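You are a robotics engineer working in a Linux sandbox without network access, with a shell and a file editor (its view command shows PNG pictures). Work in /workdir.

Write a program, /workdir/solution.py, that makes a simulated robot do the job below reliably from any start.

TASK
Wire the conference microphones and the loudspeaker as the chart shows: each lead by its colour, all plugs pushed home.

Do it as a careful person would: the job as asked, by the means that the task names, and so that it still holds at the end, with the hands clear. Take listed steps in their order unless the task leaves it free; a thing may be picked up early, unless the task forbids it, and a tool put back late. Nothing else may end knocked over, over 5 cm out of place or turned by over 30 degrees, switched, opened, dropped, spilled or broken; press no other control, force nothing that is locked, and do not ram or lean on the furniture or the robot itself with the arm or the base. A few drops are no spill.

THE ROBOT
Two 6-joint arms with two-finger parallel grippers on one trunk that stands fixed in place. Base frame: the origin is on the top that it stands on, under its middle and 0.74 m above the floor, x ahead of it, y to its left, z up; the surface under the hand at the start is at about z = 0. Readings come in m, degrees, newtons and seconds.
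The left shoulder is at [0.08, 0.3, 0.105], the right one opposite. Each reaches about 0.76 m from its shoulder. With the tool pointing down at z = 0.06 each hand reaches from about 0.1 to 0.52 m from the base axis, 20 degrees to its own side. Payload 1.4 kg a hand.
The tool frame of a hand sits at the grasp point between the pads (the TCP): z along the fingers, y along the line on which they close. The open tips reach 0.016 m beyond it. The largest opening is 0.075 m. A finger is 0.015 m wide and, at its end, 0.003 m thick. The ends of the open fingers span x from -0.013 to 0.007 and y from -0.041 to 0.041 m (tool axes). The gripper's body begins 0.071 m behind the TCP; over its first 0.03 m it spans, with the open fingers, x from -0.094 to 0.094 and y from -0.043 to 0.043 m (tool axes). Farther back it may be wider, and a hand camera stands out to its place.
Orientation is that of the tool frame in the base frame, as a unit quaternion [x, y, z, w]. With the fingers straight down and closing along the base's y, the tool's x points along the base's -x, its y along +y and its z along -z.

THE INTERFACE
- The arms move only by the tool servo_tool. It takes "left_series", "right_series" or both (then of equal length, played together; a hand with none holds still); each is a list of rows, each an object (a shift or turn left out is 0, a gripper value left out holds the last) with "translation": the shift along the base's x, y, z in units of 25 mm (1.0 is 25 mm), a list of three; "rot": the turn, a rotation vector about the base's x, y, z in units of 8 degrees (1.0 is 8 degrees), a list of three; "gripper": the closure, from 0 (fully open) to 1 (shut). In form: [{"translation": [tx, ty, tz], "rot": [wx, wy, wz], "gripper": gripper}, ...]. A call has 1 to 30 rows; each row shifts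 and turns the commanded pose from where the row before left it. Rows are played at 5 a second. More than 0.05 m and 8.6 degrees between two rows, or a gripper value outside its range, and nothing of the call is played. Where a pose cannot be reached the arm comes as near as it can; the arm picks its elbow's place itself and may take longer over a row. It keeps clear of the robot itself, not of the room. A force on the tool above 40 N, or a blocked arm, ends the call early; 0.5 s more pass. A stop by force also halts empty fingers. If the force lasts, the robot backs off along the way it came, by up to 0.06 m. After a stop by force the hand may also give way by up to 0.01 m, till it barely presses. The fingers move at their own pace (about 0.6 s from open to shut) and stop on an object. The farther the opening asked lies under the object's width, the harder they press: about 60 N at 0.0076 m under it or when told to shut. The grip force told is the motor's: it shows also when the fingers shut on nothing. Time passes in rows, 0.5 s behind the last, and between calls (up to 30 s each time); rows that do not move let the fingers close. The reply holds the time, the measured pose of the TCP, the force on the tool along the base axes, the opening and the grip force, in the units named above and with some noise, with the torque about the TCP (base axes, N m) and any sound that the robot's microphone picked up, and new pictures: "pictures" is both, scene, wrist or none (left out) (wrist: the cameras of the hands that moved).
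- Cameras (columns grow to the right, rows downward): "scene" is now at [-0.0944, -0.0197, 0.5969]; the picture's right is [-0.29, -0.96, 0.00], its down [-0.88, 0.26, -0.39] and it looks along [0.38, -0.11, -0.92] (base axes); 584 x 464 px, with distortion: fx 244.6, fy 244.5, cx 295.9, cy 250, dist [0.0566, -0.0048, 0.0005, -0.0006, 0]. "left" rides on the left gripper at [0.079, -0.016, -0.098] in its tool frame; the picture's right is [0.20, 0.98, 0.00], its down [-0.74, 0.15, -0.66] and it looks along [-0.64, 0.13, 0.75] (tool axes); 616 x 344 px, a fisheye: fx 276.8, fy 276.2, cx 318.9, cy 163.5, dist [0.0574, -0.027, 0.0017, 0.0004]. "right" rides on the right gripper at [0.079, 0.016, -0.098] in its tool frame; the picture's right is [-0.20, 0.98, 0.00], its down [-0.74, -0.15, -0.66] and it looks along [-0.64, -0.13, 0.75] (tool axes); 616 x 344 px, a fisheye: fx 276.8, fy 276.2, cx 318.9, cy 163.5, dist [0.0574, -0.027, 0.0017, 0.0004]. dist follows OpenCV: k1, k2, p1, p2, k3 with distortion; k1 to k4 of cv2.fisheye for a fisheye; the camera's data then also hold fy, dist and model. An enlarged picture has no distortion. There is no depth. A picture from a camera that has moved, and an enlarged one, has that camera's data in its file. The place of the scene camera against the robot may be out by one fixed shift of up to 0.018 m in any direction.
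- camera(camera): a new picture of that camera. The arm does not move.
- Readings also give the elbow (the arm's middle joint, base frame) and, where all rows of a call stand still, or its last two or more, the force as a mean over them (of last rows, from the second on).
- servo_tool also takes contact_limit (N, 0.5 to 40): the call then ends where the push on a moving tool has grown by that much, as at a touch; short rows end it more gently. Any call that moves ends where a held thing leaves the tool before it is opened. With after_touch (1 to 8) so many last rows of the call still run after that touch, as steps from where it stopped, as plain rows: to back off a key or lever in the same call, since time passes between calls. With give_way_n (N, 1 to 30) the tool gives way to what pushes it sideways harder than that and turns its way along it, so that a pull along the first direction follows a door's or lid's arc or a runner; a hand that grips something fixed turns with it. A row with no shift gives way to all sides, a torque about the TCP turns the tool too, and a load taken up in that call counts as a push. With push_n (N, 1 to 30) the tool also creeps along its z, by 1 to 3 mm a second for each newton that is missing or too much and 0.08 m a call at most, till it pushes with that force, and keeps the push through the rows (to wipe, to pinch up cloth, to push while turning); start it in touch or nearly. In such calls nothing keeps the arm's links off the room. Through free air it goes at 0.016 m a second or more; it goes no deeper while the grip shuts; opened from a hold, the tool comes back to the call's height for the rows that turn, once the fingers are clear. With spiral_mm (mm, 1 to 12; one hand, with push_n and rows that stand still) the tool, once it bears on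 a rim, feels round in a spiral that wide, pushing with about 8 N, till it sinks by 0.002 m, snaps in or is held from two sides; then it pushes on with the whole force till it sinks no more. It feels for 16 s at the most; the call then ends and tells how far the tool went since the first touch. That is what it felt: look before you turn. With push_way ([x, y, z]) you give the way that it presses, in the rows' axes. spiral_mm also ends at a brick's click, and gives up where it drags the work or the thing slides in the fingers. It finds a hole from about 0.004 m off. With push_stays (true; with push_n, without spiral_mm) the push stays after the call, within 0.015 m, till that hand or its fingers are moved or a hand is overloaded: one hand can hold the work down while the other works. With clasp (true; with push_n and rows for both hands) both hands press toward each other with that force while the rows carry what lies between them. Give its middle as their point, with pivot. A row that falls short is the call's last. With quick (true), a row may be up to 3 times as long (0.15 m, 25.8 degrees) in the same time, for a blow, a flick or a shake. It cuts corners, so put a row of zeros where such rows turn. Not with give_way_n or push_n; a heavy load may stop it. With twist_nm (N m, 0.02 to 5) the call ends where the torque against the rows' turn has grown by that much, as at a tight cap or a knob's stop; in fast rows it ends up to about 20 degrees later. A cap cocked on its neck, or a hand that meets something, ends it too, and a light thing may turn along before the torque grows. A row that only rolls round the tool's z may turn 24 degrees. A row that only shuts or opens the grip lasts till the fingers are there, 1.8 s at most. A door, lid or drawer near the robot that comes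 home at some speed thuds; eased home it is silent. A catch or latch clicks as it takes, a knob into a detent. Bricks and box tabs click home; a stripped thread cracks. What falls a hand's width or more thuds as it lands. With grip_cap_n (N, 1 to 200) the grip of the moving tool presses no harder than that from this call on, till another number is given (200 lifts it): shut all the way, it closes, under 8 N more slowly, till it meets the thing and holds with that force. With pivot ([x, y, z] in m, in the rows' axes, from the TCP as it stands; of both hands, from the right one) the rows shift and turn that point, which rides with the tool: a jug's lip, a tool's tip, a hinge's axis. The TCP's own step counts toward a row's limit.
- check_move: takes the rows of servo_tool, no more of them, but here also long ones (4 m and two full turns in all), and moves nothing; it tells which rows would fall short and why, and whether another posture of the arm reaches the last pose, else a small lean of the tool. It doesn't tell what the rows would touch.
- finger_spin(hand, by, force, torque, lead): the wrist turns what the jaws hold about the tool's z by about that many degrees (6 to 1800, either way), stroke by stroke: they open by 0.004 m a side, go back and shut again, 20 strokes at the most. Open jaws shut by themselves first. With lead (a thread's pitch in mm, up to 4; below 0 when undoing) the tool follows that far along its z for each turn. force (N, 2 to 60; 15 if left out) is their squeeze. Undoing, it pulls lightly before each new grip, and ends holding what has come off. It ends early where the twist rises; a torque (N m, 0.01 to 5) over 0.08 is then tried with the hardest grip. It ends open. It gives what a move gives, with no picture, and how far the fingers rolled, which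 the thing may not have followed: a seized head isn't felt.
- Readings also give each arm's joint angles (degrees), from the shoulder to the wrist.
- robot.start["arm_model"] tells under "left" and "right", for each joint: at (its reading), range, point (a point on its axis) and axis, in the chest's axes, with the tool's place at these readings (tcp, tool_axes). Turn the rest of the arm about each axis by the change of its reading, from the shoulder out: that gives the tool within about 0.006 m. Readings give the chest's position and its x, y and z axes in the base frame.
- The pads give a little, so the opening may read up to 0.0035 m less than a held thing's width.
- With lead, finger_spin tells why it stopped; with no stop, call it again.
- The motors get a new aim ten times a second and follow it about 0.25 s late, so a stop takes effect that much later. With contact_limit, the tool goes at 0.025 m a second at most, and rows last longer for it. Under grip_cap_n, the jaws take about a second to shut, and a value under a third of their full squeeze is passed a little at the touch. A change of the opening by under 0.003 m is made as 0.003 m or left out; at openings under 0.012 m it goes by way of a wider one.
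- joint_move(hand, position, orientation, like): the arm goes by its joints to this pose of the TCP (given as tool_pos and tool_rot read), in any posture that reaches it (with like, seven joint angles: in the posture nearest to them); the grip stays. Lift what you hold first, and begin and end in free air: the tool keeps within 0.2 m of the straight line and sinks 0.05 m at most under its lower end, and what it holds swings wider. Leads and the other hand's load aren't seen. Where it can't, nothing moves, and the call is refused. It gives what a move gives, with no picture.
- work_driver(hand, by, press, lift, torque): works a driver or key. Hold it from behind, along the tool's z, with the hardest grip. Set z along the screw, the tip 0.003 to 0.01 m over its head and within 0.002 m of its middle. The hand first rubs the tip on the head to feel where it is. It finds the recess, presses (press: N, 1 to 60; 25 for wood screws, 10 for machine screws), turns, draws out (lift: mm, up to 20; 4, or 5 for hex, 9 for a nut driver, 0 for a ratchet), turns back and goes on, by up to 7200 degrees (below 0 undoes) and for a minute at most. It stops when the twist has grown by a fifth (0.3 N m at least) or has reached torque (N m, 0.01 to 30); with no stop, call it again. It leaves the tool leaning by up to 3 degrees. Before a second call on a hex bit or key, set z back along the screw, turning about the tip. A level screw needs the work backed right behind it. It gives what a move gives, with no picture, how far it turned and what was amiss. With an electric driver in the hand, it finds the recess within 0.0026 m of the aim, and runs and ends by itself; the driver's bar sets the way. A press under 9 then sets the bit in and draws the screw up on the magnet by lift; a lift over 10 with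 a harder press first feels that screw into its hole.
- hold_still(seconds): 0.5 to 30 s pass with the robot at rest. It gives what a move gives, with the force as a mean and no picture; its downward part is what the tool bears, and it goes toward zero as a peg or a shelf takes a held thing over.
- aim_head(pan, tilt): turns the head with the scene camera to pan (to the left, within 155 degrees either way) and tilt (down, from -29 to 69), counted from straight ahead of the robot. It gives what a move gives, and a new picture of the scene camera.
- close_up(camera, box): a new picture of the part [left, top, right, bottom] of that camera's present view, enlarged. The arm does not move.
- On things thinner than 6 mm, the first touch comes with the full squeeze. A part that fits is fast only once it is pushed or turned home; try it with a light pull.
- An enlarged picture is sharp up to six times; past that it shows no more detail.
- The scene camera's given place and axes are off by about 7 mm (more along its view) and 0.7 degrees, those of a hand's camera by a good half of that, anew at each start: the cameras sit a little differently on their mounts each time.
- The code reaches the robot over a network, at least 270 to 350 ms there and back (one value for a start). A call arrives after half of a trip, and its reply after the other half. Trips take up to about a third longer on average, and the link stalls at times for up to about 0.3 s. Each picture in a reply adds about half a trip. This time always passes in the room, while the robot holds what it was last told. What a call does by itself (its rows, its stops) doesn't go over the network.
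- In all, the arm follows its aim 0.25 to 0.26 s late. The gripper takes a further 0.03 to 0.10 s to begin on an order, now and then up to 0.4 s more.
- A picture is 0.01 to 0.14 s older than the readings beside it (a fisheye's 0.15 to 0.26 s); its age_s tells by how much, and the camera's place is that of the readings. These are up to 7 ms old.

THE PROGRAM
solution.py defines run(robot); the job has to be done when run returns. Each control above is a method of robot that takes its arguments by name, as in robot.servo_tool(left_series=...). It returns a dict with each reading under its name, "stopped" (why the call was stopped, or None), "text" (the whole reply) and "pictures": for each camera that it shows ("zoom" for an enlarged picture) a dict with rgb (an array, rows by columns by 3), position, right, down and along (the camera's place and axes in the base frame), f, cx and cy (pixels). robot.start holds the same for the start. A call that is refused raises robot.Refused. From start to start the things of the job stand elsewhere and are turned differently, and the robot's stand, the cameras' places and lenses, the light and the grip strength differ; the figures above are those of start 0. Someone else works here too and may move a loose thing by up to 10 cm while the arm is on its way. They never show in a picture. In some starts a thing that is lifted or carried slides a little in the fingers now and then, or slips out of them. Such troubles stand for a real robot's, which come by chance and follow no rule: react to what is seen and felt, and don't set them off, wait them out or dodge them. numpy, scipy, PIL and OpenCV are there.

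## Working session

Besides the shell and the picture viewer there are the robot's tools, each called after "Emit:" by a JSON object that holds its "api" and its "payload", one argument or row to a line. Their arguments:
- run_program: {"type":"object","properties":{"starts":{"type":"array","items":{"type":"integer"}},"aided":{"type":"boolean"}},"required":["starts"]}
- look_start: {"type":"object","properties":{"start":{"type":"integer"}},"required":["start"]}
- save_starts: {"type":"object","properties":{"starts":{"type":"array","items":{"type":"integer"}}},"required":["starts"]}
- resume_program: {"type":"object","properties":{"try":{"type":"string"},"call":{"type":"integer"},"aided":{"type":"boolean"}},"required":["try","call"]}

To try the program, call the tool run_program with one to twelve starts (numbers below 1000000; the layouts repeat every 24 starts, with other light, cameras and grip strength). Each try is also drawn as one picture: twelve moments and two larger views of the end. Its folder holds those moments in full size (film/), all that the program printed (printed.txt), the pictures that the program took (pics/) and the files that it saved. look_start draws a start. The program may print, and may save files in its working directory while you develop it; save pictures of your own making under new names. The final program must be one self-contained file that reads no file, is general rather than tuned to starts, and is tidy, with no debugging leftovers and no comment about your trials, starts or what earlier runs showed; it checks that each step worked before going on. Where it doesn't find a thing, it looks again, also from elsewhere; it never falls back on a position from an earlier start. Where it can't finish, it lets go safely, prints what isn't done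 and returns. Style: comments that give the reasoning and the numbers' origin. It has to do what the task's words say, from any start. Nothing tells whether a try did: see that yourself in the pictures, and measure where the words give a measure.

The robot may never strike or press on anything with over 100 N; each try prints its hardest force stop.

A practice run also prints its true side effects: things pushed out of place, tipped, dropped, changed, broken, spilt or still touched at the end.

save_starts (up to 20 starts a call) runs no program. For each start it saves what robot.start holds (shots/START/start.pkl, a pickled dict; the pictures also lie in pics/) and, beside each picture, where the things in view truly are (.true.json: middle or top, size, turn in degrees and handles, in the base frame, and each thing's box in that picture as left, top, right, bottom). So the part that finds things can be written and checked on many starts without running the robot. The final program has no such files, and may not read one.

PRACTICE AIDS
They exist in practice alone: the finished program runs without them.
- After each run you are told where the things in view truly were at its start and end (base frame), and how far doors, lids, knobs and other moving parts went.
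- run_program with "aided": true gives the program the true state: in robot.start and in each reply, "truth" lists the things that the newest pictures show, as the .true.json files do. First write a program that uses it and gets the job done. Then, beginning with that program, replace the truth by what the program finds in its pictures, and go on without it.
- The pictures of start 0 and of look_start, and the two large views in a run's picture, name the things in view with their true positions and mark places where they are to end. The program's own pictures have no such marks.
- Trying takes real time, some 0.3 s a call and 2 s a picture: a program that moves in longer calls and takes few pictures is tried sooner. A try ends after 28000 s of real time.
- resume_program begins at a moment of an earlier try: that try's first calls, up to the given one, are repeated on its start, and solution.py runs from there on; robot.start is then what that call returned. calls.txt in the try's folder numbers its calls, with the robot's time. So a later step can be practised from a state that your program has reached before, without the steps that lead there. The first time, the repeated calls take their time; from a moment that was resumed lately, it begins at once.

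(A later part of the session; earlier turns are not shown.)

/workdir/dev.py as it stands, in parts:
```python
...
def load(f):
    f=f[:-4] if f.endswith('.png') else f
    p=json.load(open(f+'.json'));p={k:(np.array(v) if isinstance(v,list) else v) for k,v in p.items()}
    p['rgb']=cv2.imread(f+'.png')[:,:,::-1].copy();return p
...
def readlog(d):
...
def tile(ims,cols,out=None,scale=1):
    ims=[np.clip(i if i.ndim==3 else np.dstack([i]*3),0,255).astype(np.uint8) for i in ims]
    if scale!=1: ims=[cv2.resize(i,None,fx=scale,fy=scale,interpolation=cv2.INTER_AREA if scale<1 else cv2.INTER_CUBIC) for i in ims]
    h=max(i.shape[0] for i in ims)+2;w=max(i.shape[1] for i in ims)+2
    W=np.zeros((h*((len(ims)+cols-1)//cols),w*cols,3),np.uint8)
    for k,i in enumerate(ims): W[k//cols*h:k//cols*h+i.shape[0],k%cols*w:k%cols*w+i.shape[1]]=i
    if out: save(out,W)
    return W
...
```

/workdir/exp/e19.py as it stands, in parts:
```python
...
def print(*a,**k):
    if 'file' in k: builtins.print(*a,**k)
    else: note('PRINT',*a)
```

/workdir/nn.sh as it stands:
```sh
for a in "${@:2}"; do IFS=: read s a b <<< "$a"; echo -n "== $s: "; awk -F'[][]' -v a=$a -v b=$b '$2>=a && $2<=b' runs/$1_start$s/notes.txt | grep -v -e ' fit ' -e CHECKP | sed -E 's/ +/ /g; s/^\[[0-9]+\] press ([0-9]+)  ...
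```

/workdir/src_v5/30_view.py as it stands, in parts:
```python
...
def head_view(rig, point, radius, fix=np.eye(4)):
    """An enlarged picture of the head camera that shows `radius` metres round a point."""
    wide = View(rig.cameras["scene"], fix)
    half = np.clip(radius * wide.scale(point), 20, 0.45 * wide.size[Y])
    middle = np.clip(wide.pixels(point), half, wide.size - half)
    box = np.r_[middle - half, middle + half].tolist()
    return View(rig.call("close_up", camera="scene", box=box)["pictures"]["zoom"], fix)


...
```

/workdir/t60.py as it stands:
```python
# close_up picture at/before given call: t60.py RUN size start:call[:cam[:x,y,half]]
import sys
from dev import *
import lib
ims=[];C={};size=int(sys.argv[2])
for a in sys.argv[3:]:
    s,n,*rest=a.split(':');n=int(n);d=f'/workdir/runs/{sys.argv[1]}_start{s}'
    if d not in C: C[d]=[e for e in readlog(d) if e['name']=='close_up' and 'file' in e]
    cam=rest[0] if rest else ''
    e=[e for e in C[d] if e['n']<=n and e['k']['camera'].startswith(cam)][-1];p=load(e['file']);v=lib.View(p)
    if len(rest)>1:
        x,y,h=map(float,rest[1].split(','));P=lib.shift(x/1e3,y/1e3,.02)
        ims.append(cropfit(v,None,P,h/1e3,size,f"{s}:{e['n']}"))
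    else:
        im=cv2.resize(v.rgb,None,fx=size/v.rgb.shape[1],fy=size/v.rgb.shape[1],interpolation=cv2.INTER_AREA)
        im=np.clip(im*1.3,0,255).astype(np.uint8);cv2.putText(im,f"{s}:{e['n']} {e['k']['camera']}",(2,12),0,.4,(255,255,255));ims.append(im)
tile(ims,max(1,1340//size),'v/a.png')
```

View /workdir/v/a.png

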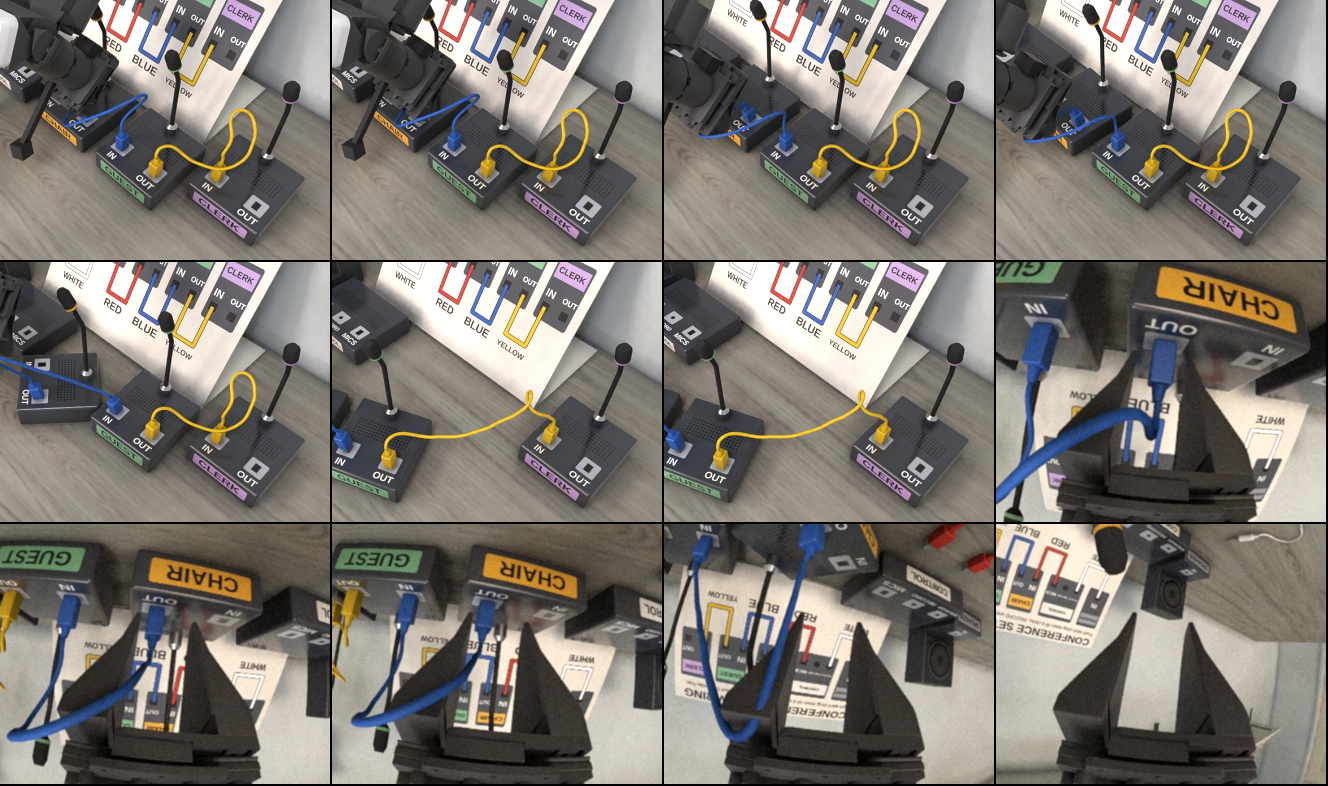

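```bash
cd /workdir && ls -d runs/03[89]* runs/040* && for d in runs/03[89]* runs/040*; do echo $d $(ls $d/pics | wc -l) $(ls $d/pics | tail -3); done; cat src/10_arm.py
```

```text
runs/038_start128
runs/039_start120
runs/040_start146
runs/040_start149
runs/038_start128 28 116_right.png 119_right.json 119_right.png
runs/039_start120 56 290_scene.png 291_scene.json 291_scene.png
runs/040_start146 136 200_zoom.png 202_zoom.json 202_zoom.png
runs/040_start149 118 176_zoom.png 177_zoom.json 177_zoom.png
# ------------------------------------------------------------------------------------------------
# The arms' geometry.  Lengths and joint ranges are those of robot.start["arm_model"], restated for
# six angles: base yaw, shoulder, elbow and wrist pitch, wrist sway, roll about the fingers.
# ------------------------------------------------------------------------------------------------

ARM_BASE = {"left": np.array([0.06, 0.3, 0.105]), "right": np.array([0.06, -0.3, 0.105])}
SWAY, ROLL = 4, 5
SHOULDER, UPPER_ARM, FOREARM, WRIST_LINK = 0.02, 0.264, 0.25224, 0.074
FOREARM_BEND = 13.76 * DEG
WRIST_TO_TOOL = turn(Y, np.pi) @ shift(0.044, 0, 0.1663)
JOINT_LOW = np.array([-148, -88, 20, -88, -88, -118]) * DEG  # the elbow is kept short of straight
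JOINT_HIGH = np.array([148, 118, 175, 88, 88, 118]) * DEG


def links(hand, q):
    """The frames of the six links, each with its origin on its joint's axis, and of the tool."""
    q = np.moveaxis(q, -1, 0)
    steps = [shift(*ARM_BASE[hand]) @ turn(Z, q[0]),
             shift(x=SHOULDER) @ turn(Y, q[1]),
             shift(z=UPPER_ARM) @ turn(Y, q[2] - FOREARM_BEND),
             shift(z=FOREARM) @ turn(Y, q[3] + FOREARM_BEND - np.pi),
             shift(z=-WRIST_LINK) @ turn(X, q[4]),
             turn(Z, q[5]),
             WRIST_TO_TOOL]
    return list(itertools.accumulate(steps, np.matmul))


def tool_pose(hand, q):
    return links(hand, q)[-1]


def joints_for(hand, tool):
    """The joint angles for a tool pose, elbow up.  Out of reach, the elbow comes out straight."""
    wrist = tool @ inverse(WRIST_TO_TOOL)
    x, y, z = np.moveaxis(wrist[..., :3, 3] - ARM_BASE[hand], -1, 0)
    yaw = np.arctan2(y, x)
    axes = turn(Z, -yaw) @ wrist
    pitch = np.arctan2(axes[..., X, Z], axes[..., Z, Z])
    sway = np.arcsin(np.clip(-axes[..., Y, Z], -1, 1))
    roll = np.arctan2(axes[..., Y, X], axes[..., Y, Y])
    out = np.hypot(x, y) - SHOULDER + WRIST_LINK * np.sin(pitch)
    up = z + WRIST_LINK * np.cos(pitch)
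    cosine = (out ** 2 + up ** 2 - UPPER_ARM ** 2 - FOREARM ** 2) / (2 * UPPER_ARM * FOREARM)
    bend = np.arccos(np.clip(cosine, -1, 1))
    shoulder = np.arctan2(out, up) - np.arctan2(FOREARM * np.sin(bend),
                                                UPPER_ARM + FOREARM * np.cos(bend))
    elbow = bend + FOREARM_BEND
    return np.stack([yaw, shoulder, elbow, wrap(pitch + np.pi - shoulder - elbow), sway, roll], -1)


def joint_room(q):
    """How far the nearest joint is from the end of its range."""
    return np.minimum(q - JOINT_LOW, JOINT_HIGH - q).min(-1)


def nearest_joints(hand, tool):
    """Joint angles for a tool pose; near the end of a joint's range the tool may have to lean."""
    low, high = JOINT_LOW + 2 * DEG, JOINT_HIGH - 2 * DEG
    result = least_squares(lambda q: to_vector(inverse(tool) @ tool_pose(hand, q))
                           / np.repeat([3 * MM, 15 * DEG], 3),
                           np.clip(joints_for(hand, tool), low, high), bounds=(low, high))
    if length(result.fun) > 1:
        raise Setback(f"the {hand} arm does not reach")
    return result.x


def jacobian(hand, q, point):
    """How a point that rides on the tool shifts (3 rows) and turns (3 rows) with each joint."""
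    frames = np.array(links(hand, q)[:6])
    axes = frames[range(6), :3, [Z, Y, Y, Y, X, Z]]
    return np.hstack([np.cross(axes, point - frames[:, :3, 3]), axes]).T


# The arm's bulk as balls (x, y, z, radius in mm) by link: the hand from the robot's description,
# the rest as measured in the head camera's pictures.
ARM_BALLS = {
    0: [(0, 0, 0, 60)],
    1: [(0, 0, z, 48) for z in (60, 130, 200, 264)],
    2: [(-35, 0, 60, 48), (-30, 0, 110, 42), (-20, 0, 160, 40), (-10, 0, 210, 40)],
    3: [(0, 0, 0, 46), (35, 0, -35, 36), (38, 0, -74, 38)],
}
HAND_BALLS = np.array([(-44, 0, -166, 38), (-44, 0, -125, 36), (87, 0, -107, 32), (50, 0, -115, 16),
                       (15, 0, -120, 18), (-85, -20, -72, 20), (-85, 20, -72, 20)]
                      + [(x, y, -88, 22) for x in (-76, -44, -12) for y in (-25, 25)]) * MM
# A finger is a wedge; y counts outward from its pad.  Its edge on the camera's side runs along the
# tool's z, the other slants back at 45 degrees.
FINGER_BALLS = np.array([(3, 1.5, 14, 2), (-4, 1.5, 14, 2), (2, 2.5, 7, 3), (-9, 2.5, 7, 3),
                         (1, 4, -3, 4.5), (-17, 4, -3, 4.5), (0, 5, -16, 6), (-14, 5, -16, 6),
                         (-28, 5, -16, 6), (-4, 6, -34, 10), (-38, 6, -32, 10), (-8, 9, -56, 14),
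                         (-48, 9, -50, 14), (-66, 10, -66, 14)]) * MM
FINGER_CORNERS = np.array([(x, y, z) for xs, ys, z in (((-5, 5), (0, 3), 16),
                                                       ((-80, 7), (0, 24), -71))
                           for x in xs for y in ys]) * MM
TIPS = shift(z=0.016)  # the middle between the fingertips
NO_LOAD = np.zeros((0, 4))


def fingers(points, opening):
    """Points on one finger, as they lie on each of the two in the tool frame."""
    return [(points[:, :3] + [0, opening / 2, 0]) * [1, side, 1] for side in (1, -1)]


def hand_balls(opening, load=NO_LOAD):
    """The centres (in the tool frame) and radii of the balls for a hand and what it holds."""
    balls = np.vstack([HAND_BALLS, load] + [np.c_[finger, FINGER_BALLS[:, 3]]
                                            for finger in fingers(FINGER_BALLS, opening)])
    return balls[:, :3], balls[:, 3]


def arm_balls(hand, q, opening, load=NO_LOAD):
    """The same for a whole arm, in the base frame."""
    frames = links(hand, q)
    groups = [(frames[link], np.array(balls)[:, :3] * MM, np.array(balls)[:, 3] * MM)
              for link, balls in ARM_BALLS.items()] + [(frames[-1], *hand_balls(opening, load))]
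    return (np.concatenate([place(frame, centres) for frame, centres, _ in groups], -2),
            np.concatenate([radii for _, _, radii in groups]))


def line_distance(points, start, end):
    """How far points lie from the stretch between two others."""
    start, way = start[..., None, :], (end - start)[..., None, :]
    share = np.clip(((points - start) * way).sum(-1) / (way ** 2).sum(-1), 0, 1)
    return length(points - start - share[..., None] * way)


def line_clearance(tool, start, end):
    """How far a gripper's body and its camera keep from the stretch between two points."""
    return (line_distance(place(tool, HAND_BALLS[:, :3]), start, end) - HAND_BALLS[:, 3]).min(-1)


def foot_clearance(tool):
    """The robot keeps its hands 0.075 m from the axes of the arms' feet."""
    return np.min([line_clearance(tool, base * [1, 1, 0], base) - 0.075
                   for base in ARM_BASE.values()], 0)


def ball_clearance(balls, others):
    """The narrowest gap between two sets of balls."""
    (a, a_radii), (b, b_radii) = balls, others
    square = ((a ** 2).sum(-1)[..., :, None] + (b ** 2).sum(-1)[..., None, :]
              - 2 * a @ np.swapaxes(b, -1, -2))
    return (np.sqrt(np.abs(square)) - a_radii[..., :, None] - b_radii[..., None, :]).min((-1, -2))


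def box_distance(points, pose, half):
    """How far points lie outside a box (below 0: inside)."""
    beyond = np.abs(place(inverse(pose), points)) - half
    return length(np.maximum(beyond, 0)) + np.minimum(beyond.max(-1), 0)
```

```bash
cd /workdir && grep -E '^2[0-9][0-9] ' runs/039_start120/notes.txt | cut -c1-50 | tr '\n' ';'; python3 -c "
from dev import *
fs=sorted(glob.glob('runs/039_start120/pics/*scene.png'));print(len(fs))
ims=[cv2.imread(f)[60:300,170:450,::-1]*1.3 for f in fs[-28:]]
tile(ims[-12:],6,'v/a.png',.78)"
```

```text
224 None [0.4275, -0.1271, 0.0765] [('blue lead', ;225 snap [0.4267, -0.1296, 0.0683] [('blue lead', ;226 None [0.4303, -0.129, 0.0735] [('blue lead', N;227 None [0.4303, -0.1288, 0.0737] [('blue lead', ;228 None [0.3895, -0.1364, 0.1139] [('blue lead', ;229 None [0.287, -0.2971, 0.3454] [('blue lead', N;230 None [0.2869, -0.2973, 0.345] [('blue lead', N;231 None [0.328, -0.2184, 0.1798] [('blue lead', N;233 None [0.3387, -0.198, 0.1289] [('blue lead', N;235 None [0.3401, -0.1831, 0.1199] [('blue lead', ;237 None [0.3403, -0.1831, 0.1201] [('blue lead', ;238 None [0.3404, -0.1832, 0.1202] [('blue lead', ;239 None [0.3404, -0.1832, 0.1203] [('blue lead', ;240 None [0.3408, -0.1833, 0.1207] [('blue lead', ;241 None [0.3728, -0.2415, 0.1256] [('blue lead', ;242 None [0.3728, -0.2426, 0.1248] [('blue lead', ;244 None [0.4254, -0.2493, 0.0969] [('blue lead', ;245 None [0.4315, -0.2049, 0.0965] [('blue lead', ;247 None [0.4227, -0.2063, 0.0822] [('blue lead', ;249 None [0.4263, -0.2058, 0.0791] [('blue lead', ;251 None [0.4253, -0.2043, 0.0756] [('blue lead', ;252 snap [0.4233, -0.2047, 0.0662] [('blue lead', ;253 None [0.4269, -0.2045, 0.0707] [('blue lead', ;254 None [0.4272, -0.205, 0.0708] [('blue lead', N;255 None [0.3882, -0.2086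, 0.1188] [('blue lead', ;256 None [0.3881, -0.2083, 0.1187] [('blue lead', ;257 None [0.2798, -0.3014, 0.3354] [('blue lead', ;27
```

View /workdir/v/a.png

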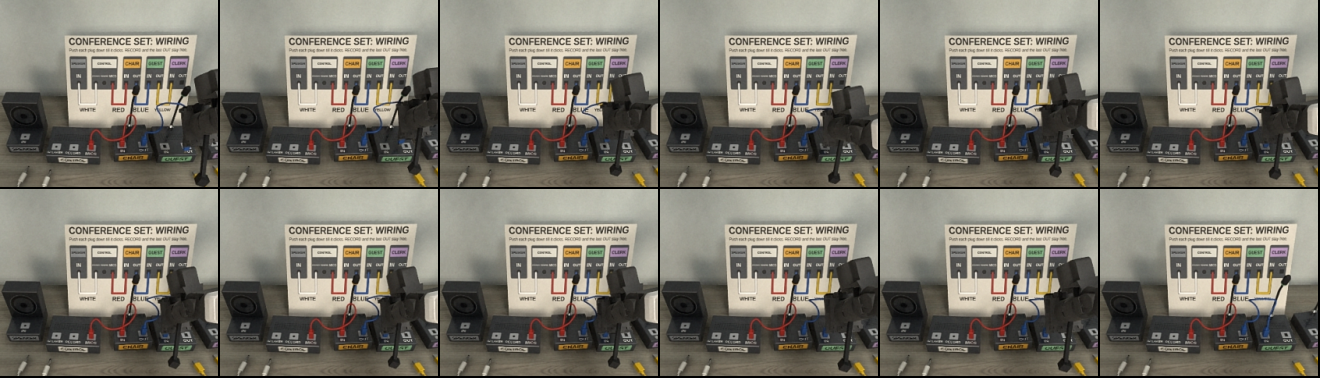

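```bash
cd /workdir && ./nn.sh 041 150:270:470 160:500:560 160:310:325; python3 t60.py 041 330 150:295:s 150:373:s 150:385:s 150:409:s 160:515 160:550 164:466:s 164:540:s
```

```text
== 150: [277] take right body 16.1 [-3.4 0.2 12.6] lean 20 [278] pass_to left nose t=627 [288] take left nose 10.5 [-0.8 -1.3 34.8] lean -90 [288] let_go right t=649 [290] pass_to right body t=653 [300] take right body 14.3 [0.6 -1.6 10.7] lean 129 [300] let_go left t=674 [304] lay_out right t=683 [312] loose [237 -117 14](89,27,0) [312] SETBACK far the yellow plug cannot be got at [314] lay_out right t=718 [321] loose [222 -92 14](94,25,3) [321] SETBACK far the yellow plug cannot be got at [323] lay_out right t=751 [330] loose [220 -92 14](95,25,4) [330] SETBACK far the yellow plug cannot be got at [332] lay_out right t=784 [339] loose [243 -107 14](96,22,5) [339] SETBACK far the yellow plug cannot be got at [341] lay_out right t=817 [348] loose [244 -100 8](104,4,3) [348] pick left nose cost 1.5 lean -156 t=851 [350] SETBACK far the left hand cannot get at the yellow plu [351] SETBACK the left hand cannot get at the yellow plug [352] PRINT Setback with the yellow lead: the left hand cann [353] lay_down right t=868 [355] let_go right t=876 [363] CONNECT yellow t=886 [373] loose [373] SETBACK no loose yellow plug is in sight [374] PRINT Setback with the yellow lead: no loose yellow pl [379] CONNECT yellow t=905 [389] loose [389] SETBACK no loose yellow plug is in sight [390] PRINT Setback with the yellow lead: no loose yellow pl [395] CONNECT yellow t=926 [405] loose [405] SETBACK no loose yellow plug is in sight [406] PRINT Setback with the yellow lead: no loose yellow pl [411] CONNECT yellow t=947 [421] loose [421] SETBACK no loose yellow plug is in sight [422] PRINT Setback with the yellow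 lead: no loose yellow pl [427] CONNECT white t=968 [428] loose [294 283 7](-19,2,-1) [320 350 7](-21,0,-2) [428] pick left body cost 5.4 lean 20 t=968 [437] take left body 12.9 [-5.1 -0.4 15.7] lean 20 [438] pass_to right nose t=1002 [453] take right nose 4.9 [0.2 -2.1 38.1] lean -90 [453] let_go left t=1033 [455] pass_to left body t=1037 
== 160: [510] take right body 14.0 [0.4 1.7 9.1] lean 129 [510] let_go left t=1174 [513] run t=1184 [515] RETRY plug_last the right camera does not show CLERK [515] pass_to left nose t=1191 [531] take left nose 10.5 [1.5 -0.7 35.8] lean -89 [531] let_go right t=1225 [533] pass_to right body t=1230 [545] take right body 14.0 [1.8 1.3 9.2] lean 129 [545] let_go left t=1247 [548] run t=1256 [550] RETRY plug_last the right camera does not show CLERK [550] pass_to left nose t=1262 
== 160: [313] loose [186 80 7](-143,1,0) [313] pick right nose cost 6.2 lean -162 t=705 [318] EXTRA None {'right hand out of reach, approached as fa [318] SETBACK far right hand out of reach, approached as far [319] let_go right t=719 [322] lay_out left t=728 
```

View /workdir/v/a.png

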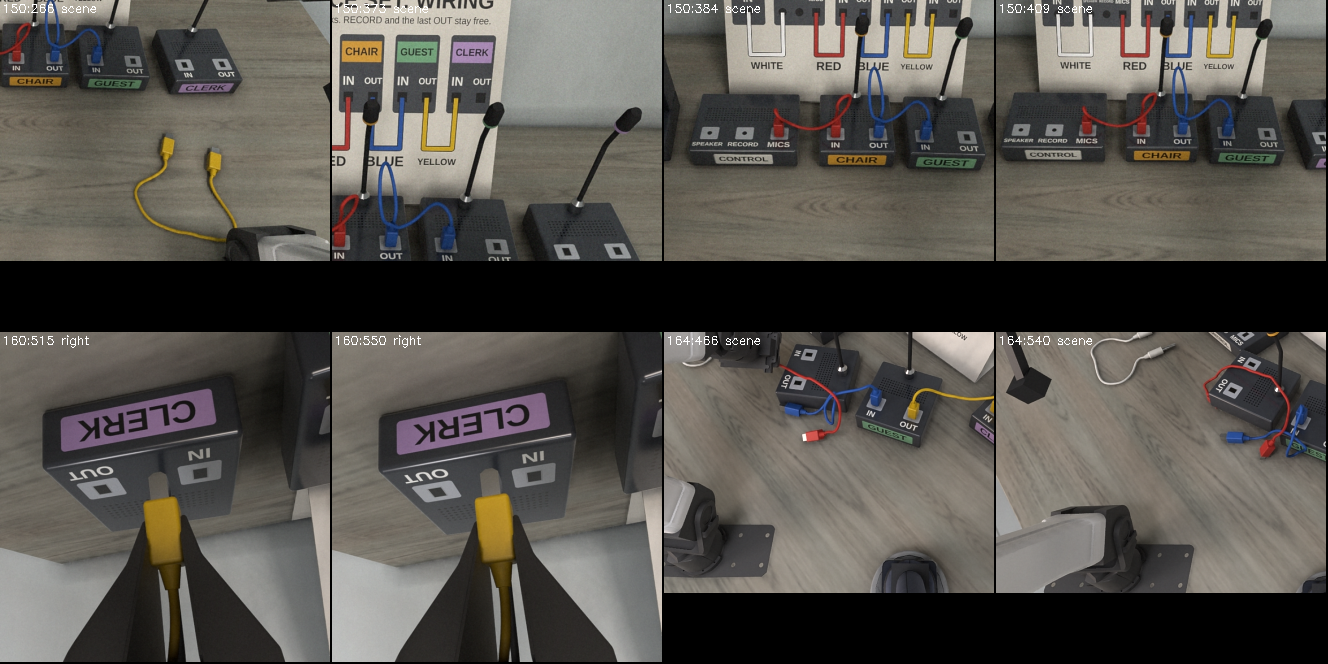

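```bash
cd /workdir && python3 t60.py 041 330 150:312:s 150:348:s 150:350 150:364:s 150:366:s 150:368:s 150:304 150:314; ./nn.sh 041 150:520:600; cat src/40_fit.py
```

```text
== 150: [529] take left body 13.6 [-1. -1.3 10.9] lean 135 [529] let_go right t=1226 [532] run t=1236 [534] tip [-55. 28. 47.5] axis [1.8 -2.8] [537] tip [5.7 7.8 5.2] axis [-0.1 1. ] [539] tip [5.7 2.5 4.6] axis [-0.2 0.4] [541] tip [6.5 0.5 5. ] axis [-0. 0.3] [543] tip [7.2 0.8 0.3] axis [0.2 0.1] [545] tip [-3. 0.1 -8.1] axis [-0.5 -0. ] [547] EXTRA None {'heard': 'snap'} p20:53.5 [548] HOME ('SPEAKER', 'IN') t=1274 [548] let_go left t=1274 [556] CONNECT yellow t=1282 [557] loose [255 -488 7](-129,0,0) [405 -189 49](77,-1,0) [557] pick right body cost 12.8 lean -10 t=1282 [568] take right body 16.1 [-4.2 0.7 11.6] lean -11 [569] pass_to left nose t=1310 [578] take left nose 10.5 [14.5 -0.3 33.5] lean -55 [578] let_go right t=1332 [580] pass_to right body t=1336 [593] take right body 14.3 [1.6 1.6 9.3] lean 130 [593] let_go left t=1363 [597] lay_out right t=1373 
# ------------------------------------------------------------------------------------------------
# Finding a known shape's pose by laying its outline on the edges in a picture
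# ------------------------------------------------------------------------------------------------

@dataclass
class Fit:
    pose: np.ndarray
    support: float  # the share of the visible outline that lies on a fitting edge; less if little shows

    def merit(self, guess):
        """Chance fits are many, so the further one is from the guess, the better it has to be."""
        return self.support - 2 * gap(self.pose, guess)[0]


def hidden(view, points, solids):
    """Which points lie behind one of some convex solids, each given by its corners."""
    result = np.zeros(len(points), bool)
    for corners in solids:
        faces = ConvexHull(corners).equations
        at_eye = faces[:, :3] @ view.eye + faces[:, 3]
        change = (points - view.eye) @ faces[:, :3].T
        crossing = -at_eye / np.where(change == 0, 1e-12, change)
        enters = np.where(change < 0, crossing, 0).max(1)
        leaves = np.where(change >= 0, crossing, 1).min(1)
        result |= enters < leaves
    return result


def within(pixels, corners):
    """Which pixels lie inside a convex polygon."""
    across = (np.roll(corners, -1, axis=0) - corners)[:, ::-1] * [1, -1]
    sides = pixels @ across.T - (corners * across).sum(1)
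    return (sides >= 0).all(1) | (sides <= 0).all(1)


def along_loop(view, pose, loop, spacing=0.8 * MM):
    """Evenly spaced points round a convex loop, and their outward directions in the picture."""
    loop = np.vstack([loop, loop[:1]])
    pixels = view.pixels(place(pose, loop))
    sides = np.diff(pixels, axis=0)
    ends = np.r_[0, np.cumsum(length(sides))]
    marks = np.arange(0.1, ends[-1], max(spacing * view.scale(pose[:3, 3]), 1.5))
    side = np.searchsorted(ends, marks) - 1
    normals = sides[side, ::-1] * [1, -1] / length(sides[side])[:, None]
    normals *= np.sign(((pixels[side] - pixels.mean(0)) * normals).sum())
    return np.column_stack([np.interp(marks, ends, column) for column in loop.T]), normals


def find_edges(view, shape, pixels, normals, painted, reach, side):
    """The best edge across each outline point, up to `reach` pixels off, and its worth (0 to 1).

    Where a shape is `painted`, its `contrast` rates whether the colours `side` pixels to each side
    suit it.  Bare metal mirrors the room, so there any edge will do.  So does paint that is seen at
    a glancing angle, which is why an edge of the wrong colours still counts for something.
    """
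    steps = np.arange(-reach - side - 1, reach + side + 2)
    across = pixels[:, None] + steps[:, None] * normals[:, None]
    along = normals[:, None, ::-1] * [1, -1]
    colours = np.mean([sample(view.rgb, across + k * along) for k in (-1.5, 0, 1.5)], 0)
    # The root gives edges in the shade their due; on that scale, grain has slopes under 1.5.
    slope = length(ndimage.gaussian_filter1d(20 * np.sqrt(colours + 5), 1.0, axis=1, order=1))
    colours = ndimage.gaussian_filter1d(colours, 0.8, axis=1)
    suits = shape.contrast(colours[:, :-2 * side], colours[:, 2 * side:])
    worth = np.where(painted[:, None], 0.3 + 0.7 * suits, 1)
    steps, slope = steps[side:-side], slope[:, side:-side]
    peaks = slope >= ndimage.maximum_filter1d(slope, 3, axis=1)
    merit = peaks * np.sqrt(slope) * worth * (1 - 0.4 * (steps / reach) ** 2)
    best, each = merit[:, 1:-1].argmax(1) + 1, np.arange(len(pixels))
    before, at, after = (slope[each, best + k] for k in (-1, 0, 1))
    fraction = np.clip((after - before) / np.maximum(4 * at - 2 * before - 2 * after, 0.1), -1, 1)
    return (pixels + (steps[best] + fraction)[:, None] * normals,
            (worth * peaks)[each, best] * ramp(at, 1.5, 4))


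def fit_outline(view, shape, guess, doubt, reach, covers=(), expected=None, axes=np.eye(4)):
    """Move a shape from `guess` until its outline lies on edges, sought up to `reach` metres off.

    `doubt` says how far (three shifts in mm and three turns in degrees, along `axes`) the pose may
    be from what is `expected`; it settles what the picture leaves open.  `covers` are solids that
    may hide parts of the outline.
    """
    expected = guess if expected is None else expected
    leeway = np.kron(np.eye(2), axes[:3, :3].T @ expected[:3, :3])
    leeway /= (np.array(doubt) * np.repeat([MM, DEG], 3))[:, None]
    prior = leeway.T @ leeway
    vector = to_vector(inverse(expected) @ guess)
    scale = view.scale(guess[:3, 3])
    close = max(1.0, 0.15 * MM * scale)  # in pixels: how well the shapes are known
    side = max(3, int(MM * scale))  # clear of an edge's blur and of its rounded rim
    for span in np.geomspace(max(reach * scale, 3 * close), 3 * close, 6):
        pose = expected @ from_vector(vector)
        points, normals, painted = shape.outline(view, pose)
        pixels = view.pixels(place(pose, points))
        seen = view.shows(pixels) & ~hidden(view, place(pose, points), covers)
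        if np.sum(seen & painted) < 20:
            return Fit(guess, 0.0)
        points, normals, painted = points[seen], normals[seen], painted[seen]
        edges, worth = find_edges(view, shape, pixels[seen], normals, painted, int(span), side)
        worth[~painted] *= worth[painted].mean()  # metal alone does not tell whose plug it is

        def misses(trial):
            pixels = view.pixels(place(expected @ from_vector(trial), points))
            return ((pixels - edges) * normals).sum(1)

        for _ in range(3):  # Gauss-Newton, with stray edges weighed down
            miss = misses(vector)
            slopes = np.column_stack([misses(vector + step) - miss for step in 1e-5 * np.eye(6)])
            slopes /= 1e-5
            scatter = span / 3
            weights = worth / (scatter ** 2 + miss ** 2) * (np.abs(miss) < span)
            vector = vector - np.linalg.solve((slopes.T * weights) @ slopes + prior,
                                              (slopes.T * weights) @ miss + prior @ vector)
    on_edge = worth / (1 + (misses(vector) / (1.5 * close)) ** 2)
    support = np.average(on_edge, weights=1 + painted) * ramp(seen.mean(), 0, 0.5)
    return Fit(expected @ from_vector(vector), support)


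def locate(view, shape, guesses, doubt, reach, covers=(), axes=np.eye(4)):
    """The best fit of a shape that is turned like one of the guesses and within `reach` of it.

    Each guess's outline is slid over the picture; the few places where the colours on its two
    sides suit best are then fitted.
    """
    step = 1.5 * MM
    scale = view.scale(guesses[0][:3, 3])
    soft = cv2.GaussianBlur(view.rgb, (0, 0), 0.3 * step * scale)
    steps = np.arange(-round(reach / step), round(reach / step) + 1) * step
    slides = grid(steps, steps, 0)
    starts = []
    for guess in guesses:
        points, normals, painted = shape.outline(view, guess)
        if painted.sum() < 20:
            continue
        points, normals = points[painted][::2], normals[painted][::2]
        pixels = view.pixels(place(guess, points)) + scale * slides[..., None, :2]
        inside, outside = (sample(soft, pixels + way * step * scale * normals) for way in (-1, 1))
        merit = (shape.contrast(inside, outside) * view.shows(pixels)).mean(-1)
        peaks = (merit == ndimage.maximum_filter(merit, 5)) & (merit > 0.1)
        starts += [(value, guess, slide) for value, slide in zip(merit[peaks], slides[peaks])]
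    tries = 5 + len(guesses) // 20
    fits = [fit_outline(view, shape, shift(*view.pose[:3, :3] @ slide) @ guess, doubt, 2 * step,
                        covers, guess, axes)
            for _, guess, slide in sorted(starts, key=lambda start: -start[0])[:tries]]
    fits.append(fit_outline(view, shape, guesses[0], doubt, 2 * step, covers, axes=axes))
    return max(fits, key=lambda fit: fit.merit(guesses[0]))


def guesses_round(view, pose, depths, swings=(0,)):
    """A pose, also nearer and further (mm), and swung about the line of sight (degrees)."""
    middle = pose[:3, 3]
    ray = (middle - view.eye) / length(middle - view.eye)
    return np.array([from_vector(np.r_[middle + ray * depth * MM, ray * swing * DEG])
                     @ shift(*-middle) @ pose for depth in depths for swing in swings])


# ------------------------------------------------------------------------------------------------
# The plugs.  A plug's frame sits in the middle of its body: x toward the nose, y across its wide
# face.  The sizes (mm) were measured in enlarged pictures and with the gripper.
# ------------------------------------------------------------------------------------------------

def block(back, front, width, height, rounding=0.0):
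    """The corners of a box with rounded edges, in metres."""
    half = np.array([front - back, width, height]) / 2
    bulge = np.array([v for v in itertools.product(range(3), repeat=3) if 2 in v], float)
    corner = np.unique(half - rounding + rounding * bulge / length(bulge)[:, None], axis=0)
    signs = np.array(list(itertools.product((-1, 1), repeat=3)))
    return ((signs[:, None] * corner).reshape(-1, 3) + [(front + back) / 2, 0, 0]) * MM


def turned_part(*rings):
    """The corners of a round part, from its (x, radius) pairs, in metres."""
    angles = np.linspace(0, 2 * np.pi, 24, endpoint=False)
    return np.array([(x, r * np.cos(a), r * np.sin(a)) for x, r in rings for a in angles]) * MM


def tint(rgb, colour):
    """How strongly a pixel has a colour, whatever the light's strength: about 1 on a lead.

    The grey room comes to 0.25 under the strongest colour casts, and a plug's face that is seen
    at a glancing angle fades to 0.5.
    """
    r, g, b = np.moveaxis(rgb / (rgb.sum(-1, keepdims=True) + 15), -1, 0)
    if colour == "red":
        return (r - g) / 0.48
    if colour == "blue":
        return (b - r) / 0.4
    if colour == "yellow":
        return (np.minimum(r, g) - b) / 0.33
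    return 1 - ramp(np.ptp([r, g, b], axis=0), 0.12, 0.2)


PLUG_FACE, PLUG_TAIL, PLUG_RADIUS = 14.5 * MM, -24.4 * MM, 7.5 * MM  # the same on all plugs


class Plug:
    """The shape of a lead's plugs: a round jack on the white lead, flat ones on the others."""

    def __init__(self, colour, jaws=()):
        self.colour = colour
        self.jaws = jaws  # the fingers that hold it, as solids in its frame
        self.is_round = colour == "white"
        if self.is_round:
            self.body = turned_part((-14.5, 6.0), (-12.5, 7.5), (14.5, 7.5))
            self.nose = turned_part((14.5, 3.1), (42.2, 3.1), (43.7, 1.6))
        else:
            self.body = block(-14.5, 14.5, 17, 15, 2.15)
            self.nose = np.vstack([block(14.5, 25.3, 11.75, 8), block(25.3, 27.5, 11.15, 3.6)])
        self.boot = turned_part((-24.4, 3.2), (-14.5, 5.0))
        self.corners = np.vstack([self.body, self.boot, self.nose])
        self.tip = self.nose[:, X].max()
        self.alike = np.arange(0, 360, 10 if self.is_round else 180)  # rolls that change nothing

    def turns(self, yaws, dips, rolls):
        """All combinations of some angles (degrees); a round plug looks the same at any roll."""
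        yaw, dip, roll = choices(yaws, dips, [0] if self.is_round else rolls) * DEG
        return turn(Z, yaw) @ turn(Y, dip) @ turn(X, roll)

    def outline(self, view, pose):
        """Points on the outlines of body, boot and nose, their normals, and which are painted."""
        def in_sight(points, *solids):
            return ~hidden(view, place(pose, points), [place(pose, s) for s in (*self.jaws, *solids)])

        parts = [self.body, self.boot, self.nose]
        hulls = [cv2.convexHull(np.float32(view.pixels(place(pose, part))), returnPoints=False)
                 for part in parts]
        loops = [part[hull[:, 0]] for part, hull in zip(parts, hulls)]
        eye = place(inverse(pose), view.eye)
        nose_on = eye[X] > PLUG_FACE
        pieces = []
        for part, loop in zip(parts, loops):
            points, normals = along_loop(view, pose, loop)
            outside = view.pixels(place(pose, points)) + 2 * normals
            free = in_sight(points) & (points[:, X] > PLUG_TAIL + 0.1 * MM)  # the cable goes on there
            for other, other_loop in zip(parts, loops):
                # Where two parts overlap, only the step between metal and paint shows.
                if other is not part and (part if nose_on else other) is not self.nose:
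                    free &= ~within(outside, view.pixels(place(pose, other_loop)))
            pieces.append((points[free], normals[free], np.full(free.sum(), part is not self.nose)))
        if self.is_round and nose_on:  # a white face in the shade shows best against its own side
            points, normals = along_loop(view, pose, self.body[self.body[:, X] > 0])
            free = (np.sum(((eye - points) * points)[:, Y:], 1) > 0) & in_sight(points, self.nose)
            pieces.append((points[free], -normals[free], free[free]))
        return tuple(np.concatenate(piece) for piece in zip(*pieces))

    def contrast(self, inside, outside):
        own, beyond = tint(inside, self.colour), tint(outside, self.colour)
        if not self.is_round:
            return ramp(own, 0.25, 0.5) * (1 - ramp(beyond / np.maximum(own, 0.25), 0.35, 0.75))
        # White is told by being lighter than its background, though its shaded side may be darker.
        step = np.log((inside.sum(-1) + 9) / (outside.sum(-1) + 9))
        return own * np.max([1 - beyond, ramp(step, 0, 0.25), 0.5 * ramp(-step, 0, 0.15)], 0)


def lead_mask(view, colour, scale):
    """The pixels that have a lead's colour; `scale` is the view's pixels to the metre."""
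    rgb = cv2.GaussianBlur(view.rgb, (0, 0), 1.0)
    mask = tint(rgb, colour) > 0.5
    if colour == "white":  # a white lead is some 1.5 times as light as the table round it
        light = rgb.mean(-1).astype(np.uint8)
        mask &= light > 1.2 * cv2.medianBlur(light, min(int(0.04 * scale), 120) * 2 + 1)
    return mask


def plug_spots(view, colour, scale):
    """The pixels at the middles of patches of a lead's colour that are too thick for its cable.

    A plug may touch its cable or the other plug, so a patch's thickest parts count too, and so do
    the halves of one that is longer than a plug.
    """
    mask = ndimage.binary_closing(lead_mask(view, colour, scale),  # bridges glints on the edges
                                  iterations=int(1.5 * MM * scale) + 1)
    depth = ndimage.distance_transform_edt(mask) / scale
    spots = []
    for least in (4 * MM, 7 * MM):
        labels, count = ndimage.label(depth > least)
        for label in range(1, count + 1):
            pixels, weights = np.argwhere(labels == label)[:, ::-1], depth[labels == label] ** 2
            offsets = (pixels - pixels.mean(0)) / scale
            along = offsets @ np.linalg.eigh(offsets.T @ offsets)[1][:, -1]
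            for part in [..., along < 0, along > 0] if np.ptp(along) > 0.033 else [...]:
                spot = np.average(pixels[part], 0, weights[part])
                if (np.ptp(along) < 0.1 and weights[part].max() > (4.5 * MM) ** 2
                        and all(length(spot - other) > 4 * MM * scale for other in spots)):
                    spots.append(spot)
    return [spot for spot in spots if view.shows(spot, 0.025 * scale)]


def fit_loose_plug(view, plug, pixel, level):
    """The pose of a plug that is seen at a pixel and rests on a level.

    Mostly it lies flat.  A cable that rises from it lifts its tail, and a twisted one rolls it.
    """
    def best_fit(dips, rolls, doubt):
        poses = plug.turns(range(0, 360, 15), dips, rolls)
        heights = level - place(poses, plug.corners)[..., Z].min(1)
        poses[:, :3, 3] = view.at_height(pixel, heights[:, None])
        return locate(view, plug, poses, doubt, 4.5 * MM)

    flat = best_fit([0], [0], (20, 20, 1, 3, 3, 15))
    if not 0.3 < flat.support < (0.72 if plug.is_round else 0.88):  # white never fits as well
        return flat
    return clearly_better(flat, best_fit((5, 25, 50, 80), (0, -30, 30), (20, 20, 1, 10, 10, 15)))


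def clearly_better(likely, other):
    """Of two fits the likely one, unless the other is better by more than chance makes it."""
    return other if other.merit(likely.pose) > likely.support + 0.06 else likely


def seek_plug(view, plug, guess, covers, reach, enough):
    """A plug's pose close to a guess; the search widens until the support is `enough`."""
    doubt = (20, 20, 20, 5, 5, 5)
    guesses = guesses_round(view, guess, (0, -18, 18), (0, -10, 10))
    fit = locate(view, plug, guesses if reach > 0.02 else guesses[:1], doubt, reach, covers)
    if fit.support < (0.7 if reach > 0.02 else 0.5):
        guesses = guesses_round(view, guess, range(-40, 41, 20), (0, -15, 15))
        fit = clearly_better(fit, locate(view, plug, guesses, doubt, 1.7 * reach, covers))
    turns = plug.turns((0, -18, 18), (0, -10, 10, -22, 22, -40, 40), (0, -30, 30))
    for _ in range(3):
        if fit.support >= enough:
            break
        guesses = (guesses_round(view, fit.pose, (0, -18, 18))[:, None] @ turns).reshape(-1, 4, 4)
        turned = locate(view, plug, guesses, (20, 20, 20, 15, 15, 15), 0.009, covers)
        if clearly_better(fit, turned) is fit:
            break
        fit = turned
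    return fit
```

View /workdir/v/a.png

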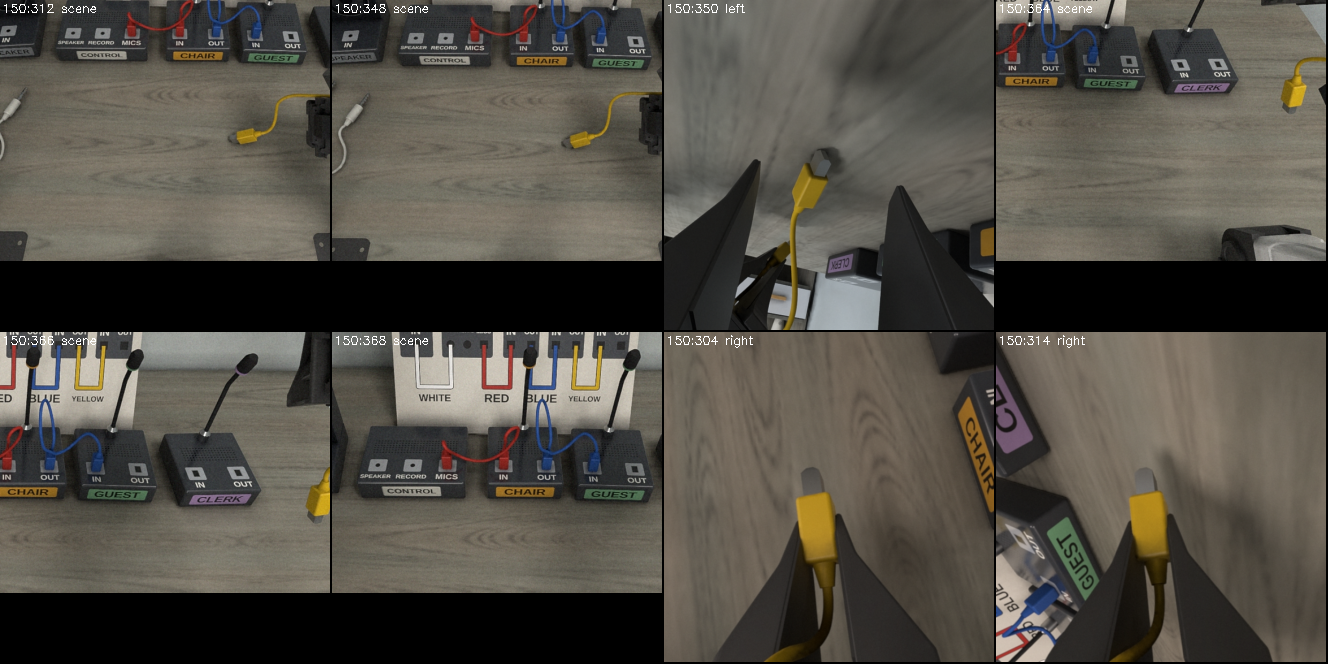

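```bash
cd /workdir && cat src/30_view.py && cat > t61.py <<'EOF'
# bottom part of the wrist view before lay_out (mode L) or last look before HOME (mode H)
import sys,re
from dev import *
ims=[]
for d in sorted(sum((glob.glob(f'runs/{r}_start*') for r in sys.argv[2:]),[])):
    es=[e for e in readlog(d) if e['name']=='close_up' and 'file' in e and e['k']['camera']!='scene']
    prev=''
    for l in open(d+'/notes.txt'):
        m=re.match(r'\[(\d+)\] (\w+)',l)
        if not m: continue
        n=int(m[1])
        if (m[2]=='lay_out' and prev!='lay_out' and sys.argv[1]=='L') or (m[2]=='HOME' and sys.argv[1]=='H'):
            e=[e for e in es if e['n']<=n][-1];im=load(e['file'])['rgb'];h,w=im.shape[:2]
            im=np.clip(cv2.resize(im[h//2:,w//5:w*4//5],(108,90),interpolation=cv2.INTER_AREA)*1.6,0,255).astype(np.uint8)
            cv2.putText(im,f"{d.split('start')[1]}:{n}",(1,10),0,.35,(0,255,0));ims.append(im)
        if m[2] in('lay_out','CONNECT'): prev=m[2]
tile(ims,12,'v/a.png');print(len(ims))
EOF
python3 t61.py L 037 041
```

```text
# ------------------------------------------------------------------------------------------------
# Pictures
# ------------------------------------------------------------------------------------------------

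class View:
    """A picture with its camera's pose (x right, y down, z ahead), corrected by `fix`."""

    def __init__(self, picture, fix=np.eye(4)):
        self.rgb = np.asarray(picture["rgb"], np.float32)
        self.focus = picture["f"]
        self.centre = np.array([picture["cx"], picture["cy"]])
        self.size = np.array(self.rgb.shape[1::-1])
        self.bulge = np.ravel(picture.get("dist", (0, 0)))[:2]
        pose = shift(*picture["position"])
        pose[:3, :3] = np.column_stack([picture[axis] for axis in ("right", "down", "along")])
        self.pose = fix @ pose
        self.eye = self.pose[:3, 3]
        self.from_base = inverse(self.pose)

    def pixels(self, points):
        local = place(self.from_base, points)
        flat = local[..., :2] / np.maximum(local[..., 2:], 0.01)
        square = np.minimum((flat ** 2).sum(-1, keepdims=True), 4)
        return self.centre + self.focus * flat * np.polyval([*self.bulge[::-1], 1], square)

    def rays(self, pixels):
        flat = (np.asarray(pixels) - self.centre) / self.focus
        rays = np.concatenate([flat, np.ones_like(flat[..., :1])], -1) @ self.pose[:3, :3].T
        return rays / length(rays)[..., None]

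    def at_height(self, pixels, height):
        rays = self.rays(pixels)
        return self.eye + rays * (height - self.eye[Z]) / np.minimum(rays[..., 2:], -0.01)

    def scale(self, point):
        """Pixels to the metre at a point."""
        return self.focus / max(place(self.from_base, point)[Z], 0.01)

    def shows(self, pixels, border=2):
        return ((pixels >= border) & (pixels < self.size - border)).all(-1)


def sample(image, pixels):
    """An image's values at any array of pixel positions."""
    grid = np.asarray(pixels, np.float32).reshape(len(pixels), -1, 2)
    values = cv2.remap(image, grid, None, cv2.INTER_LINEAR, borderMode=cv2.BORDER_REPLICATE)
    return values.reshape(pixels.shape[:-1] + image.shape[2:])


def head_view(rig, point, radius, fix=np.eye(4)):
    """An enlarged picture of the head camera that shows `radius` metres round a point."""
    wide = View(rig.cameras["scene"], fix)
    half = np.clip(radius * wide.scale(point), 20, 0.45 * wide.size[Y])
    middle = np.clip(wide.pixels(point), half, wide.size - half)
    box = np.r_[middle - half, middle + half].tolist()
    return View(rig.call("close_up", camera="scene", box=box)["pictures"]["zoom"], fix)


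def hand_view(rig, hand, spread, rise=0.0):
    """An enlarged picture of a hand's camera, reaching `spread` radians to each side.

    The fingertips are about in its middle; `rise` shifts it toward where they point.
    """
    wide = View(rig.cameras[hand])
    half = min(spread * wide.focus, wide.size[Y] / 2 - 2)
    middle = np.clip(wide.centre - [0, rise * wide.focus], half, wide.size - half)
    box = np.r_[middle - half, middle + half].tolist()
    picture = rig.call("close_up", camera=hand, box=box)["pictures"]["zoom"]
    return View(picture, rig.tool(hand) @ rig.mount[hand] @ inverse(View(picture).pose))


FINGERTIP = np.array([[4.5, 1.7, 16.0]]) * MM  # the point of a finger that its camera sees foremost


def fingertip_pixels(view, backdrop):
    """The two fingertips, as what has come dark into the view since `backdrop`; right one first."""
    ratio = cv2.GaussianBlur((view.rgb.sum(2) + 9) / (backdrop.rgb.sum(2) + 9), (0, 0), 1.0)
    ratio /= np.median(ratio[:len(ratio) // 4])  # no finger comes here: it shows the exposure
    labels, _ = ndimage.label(ndimage.binary_opening(ratio < 0.75, iterations=2))
    sizes = np.bincount(labels.ravel())[1:]
    tips = []
    for label in np.argsort(-sizes)[:2] + 1:
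        rows, columns = np.nonzero(labels == label)
        width = np.sum(rows == rows.min() + 30)  # some 2.5 mm down, a tip is 2 to 3 mm wide
        if len(rows) > 5000 and rows.min() > 0 and 12 < width < 60:
            tips.append((columns[rows < rows.min() + 8].mean(), rows.min()))
    return np.array(sorted(tips, reverse=True)) if len(tips) == 2 else None


def fit_mount(sightings):
    """The hand camera's error that explains where the fingertips were seen at some openings."""
    def misfit(vector):
        unfix = inverse(from_vector(vector))
        pixels = [view.pixels(place(tool @ unfix, np.vstack(fingers(FINGERTIP, opening)))) - tips
                  for view, tool, opening, tips in sightings]
        # The robot's description puts the error at some 4 mm and 0.4 degrees.
        return np.r_[np.ravel(pixels), vector[:3] / (4 * MM), vector[3:] / (0.4 * DEG)]

    result = least_squares(misfit, np.zeros(6), x_scale=MM)
    return from_vector(result.x) if np.abs(result.fun).max() < 5 else None
75
```

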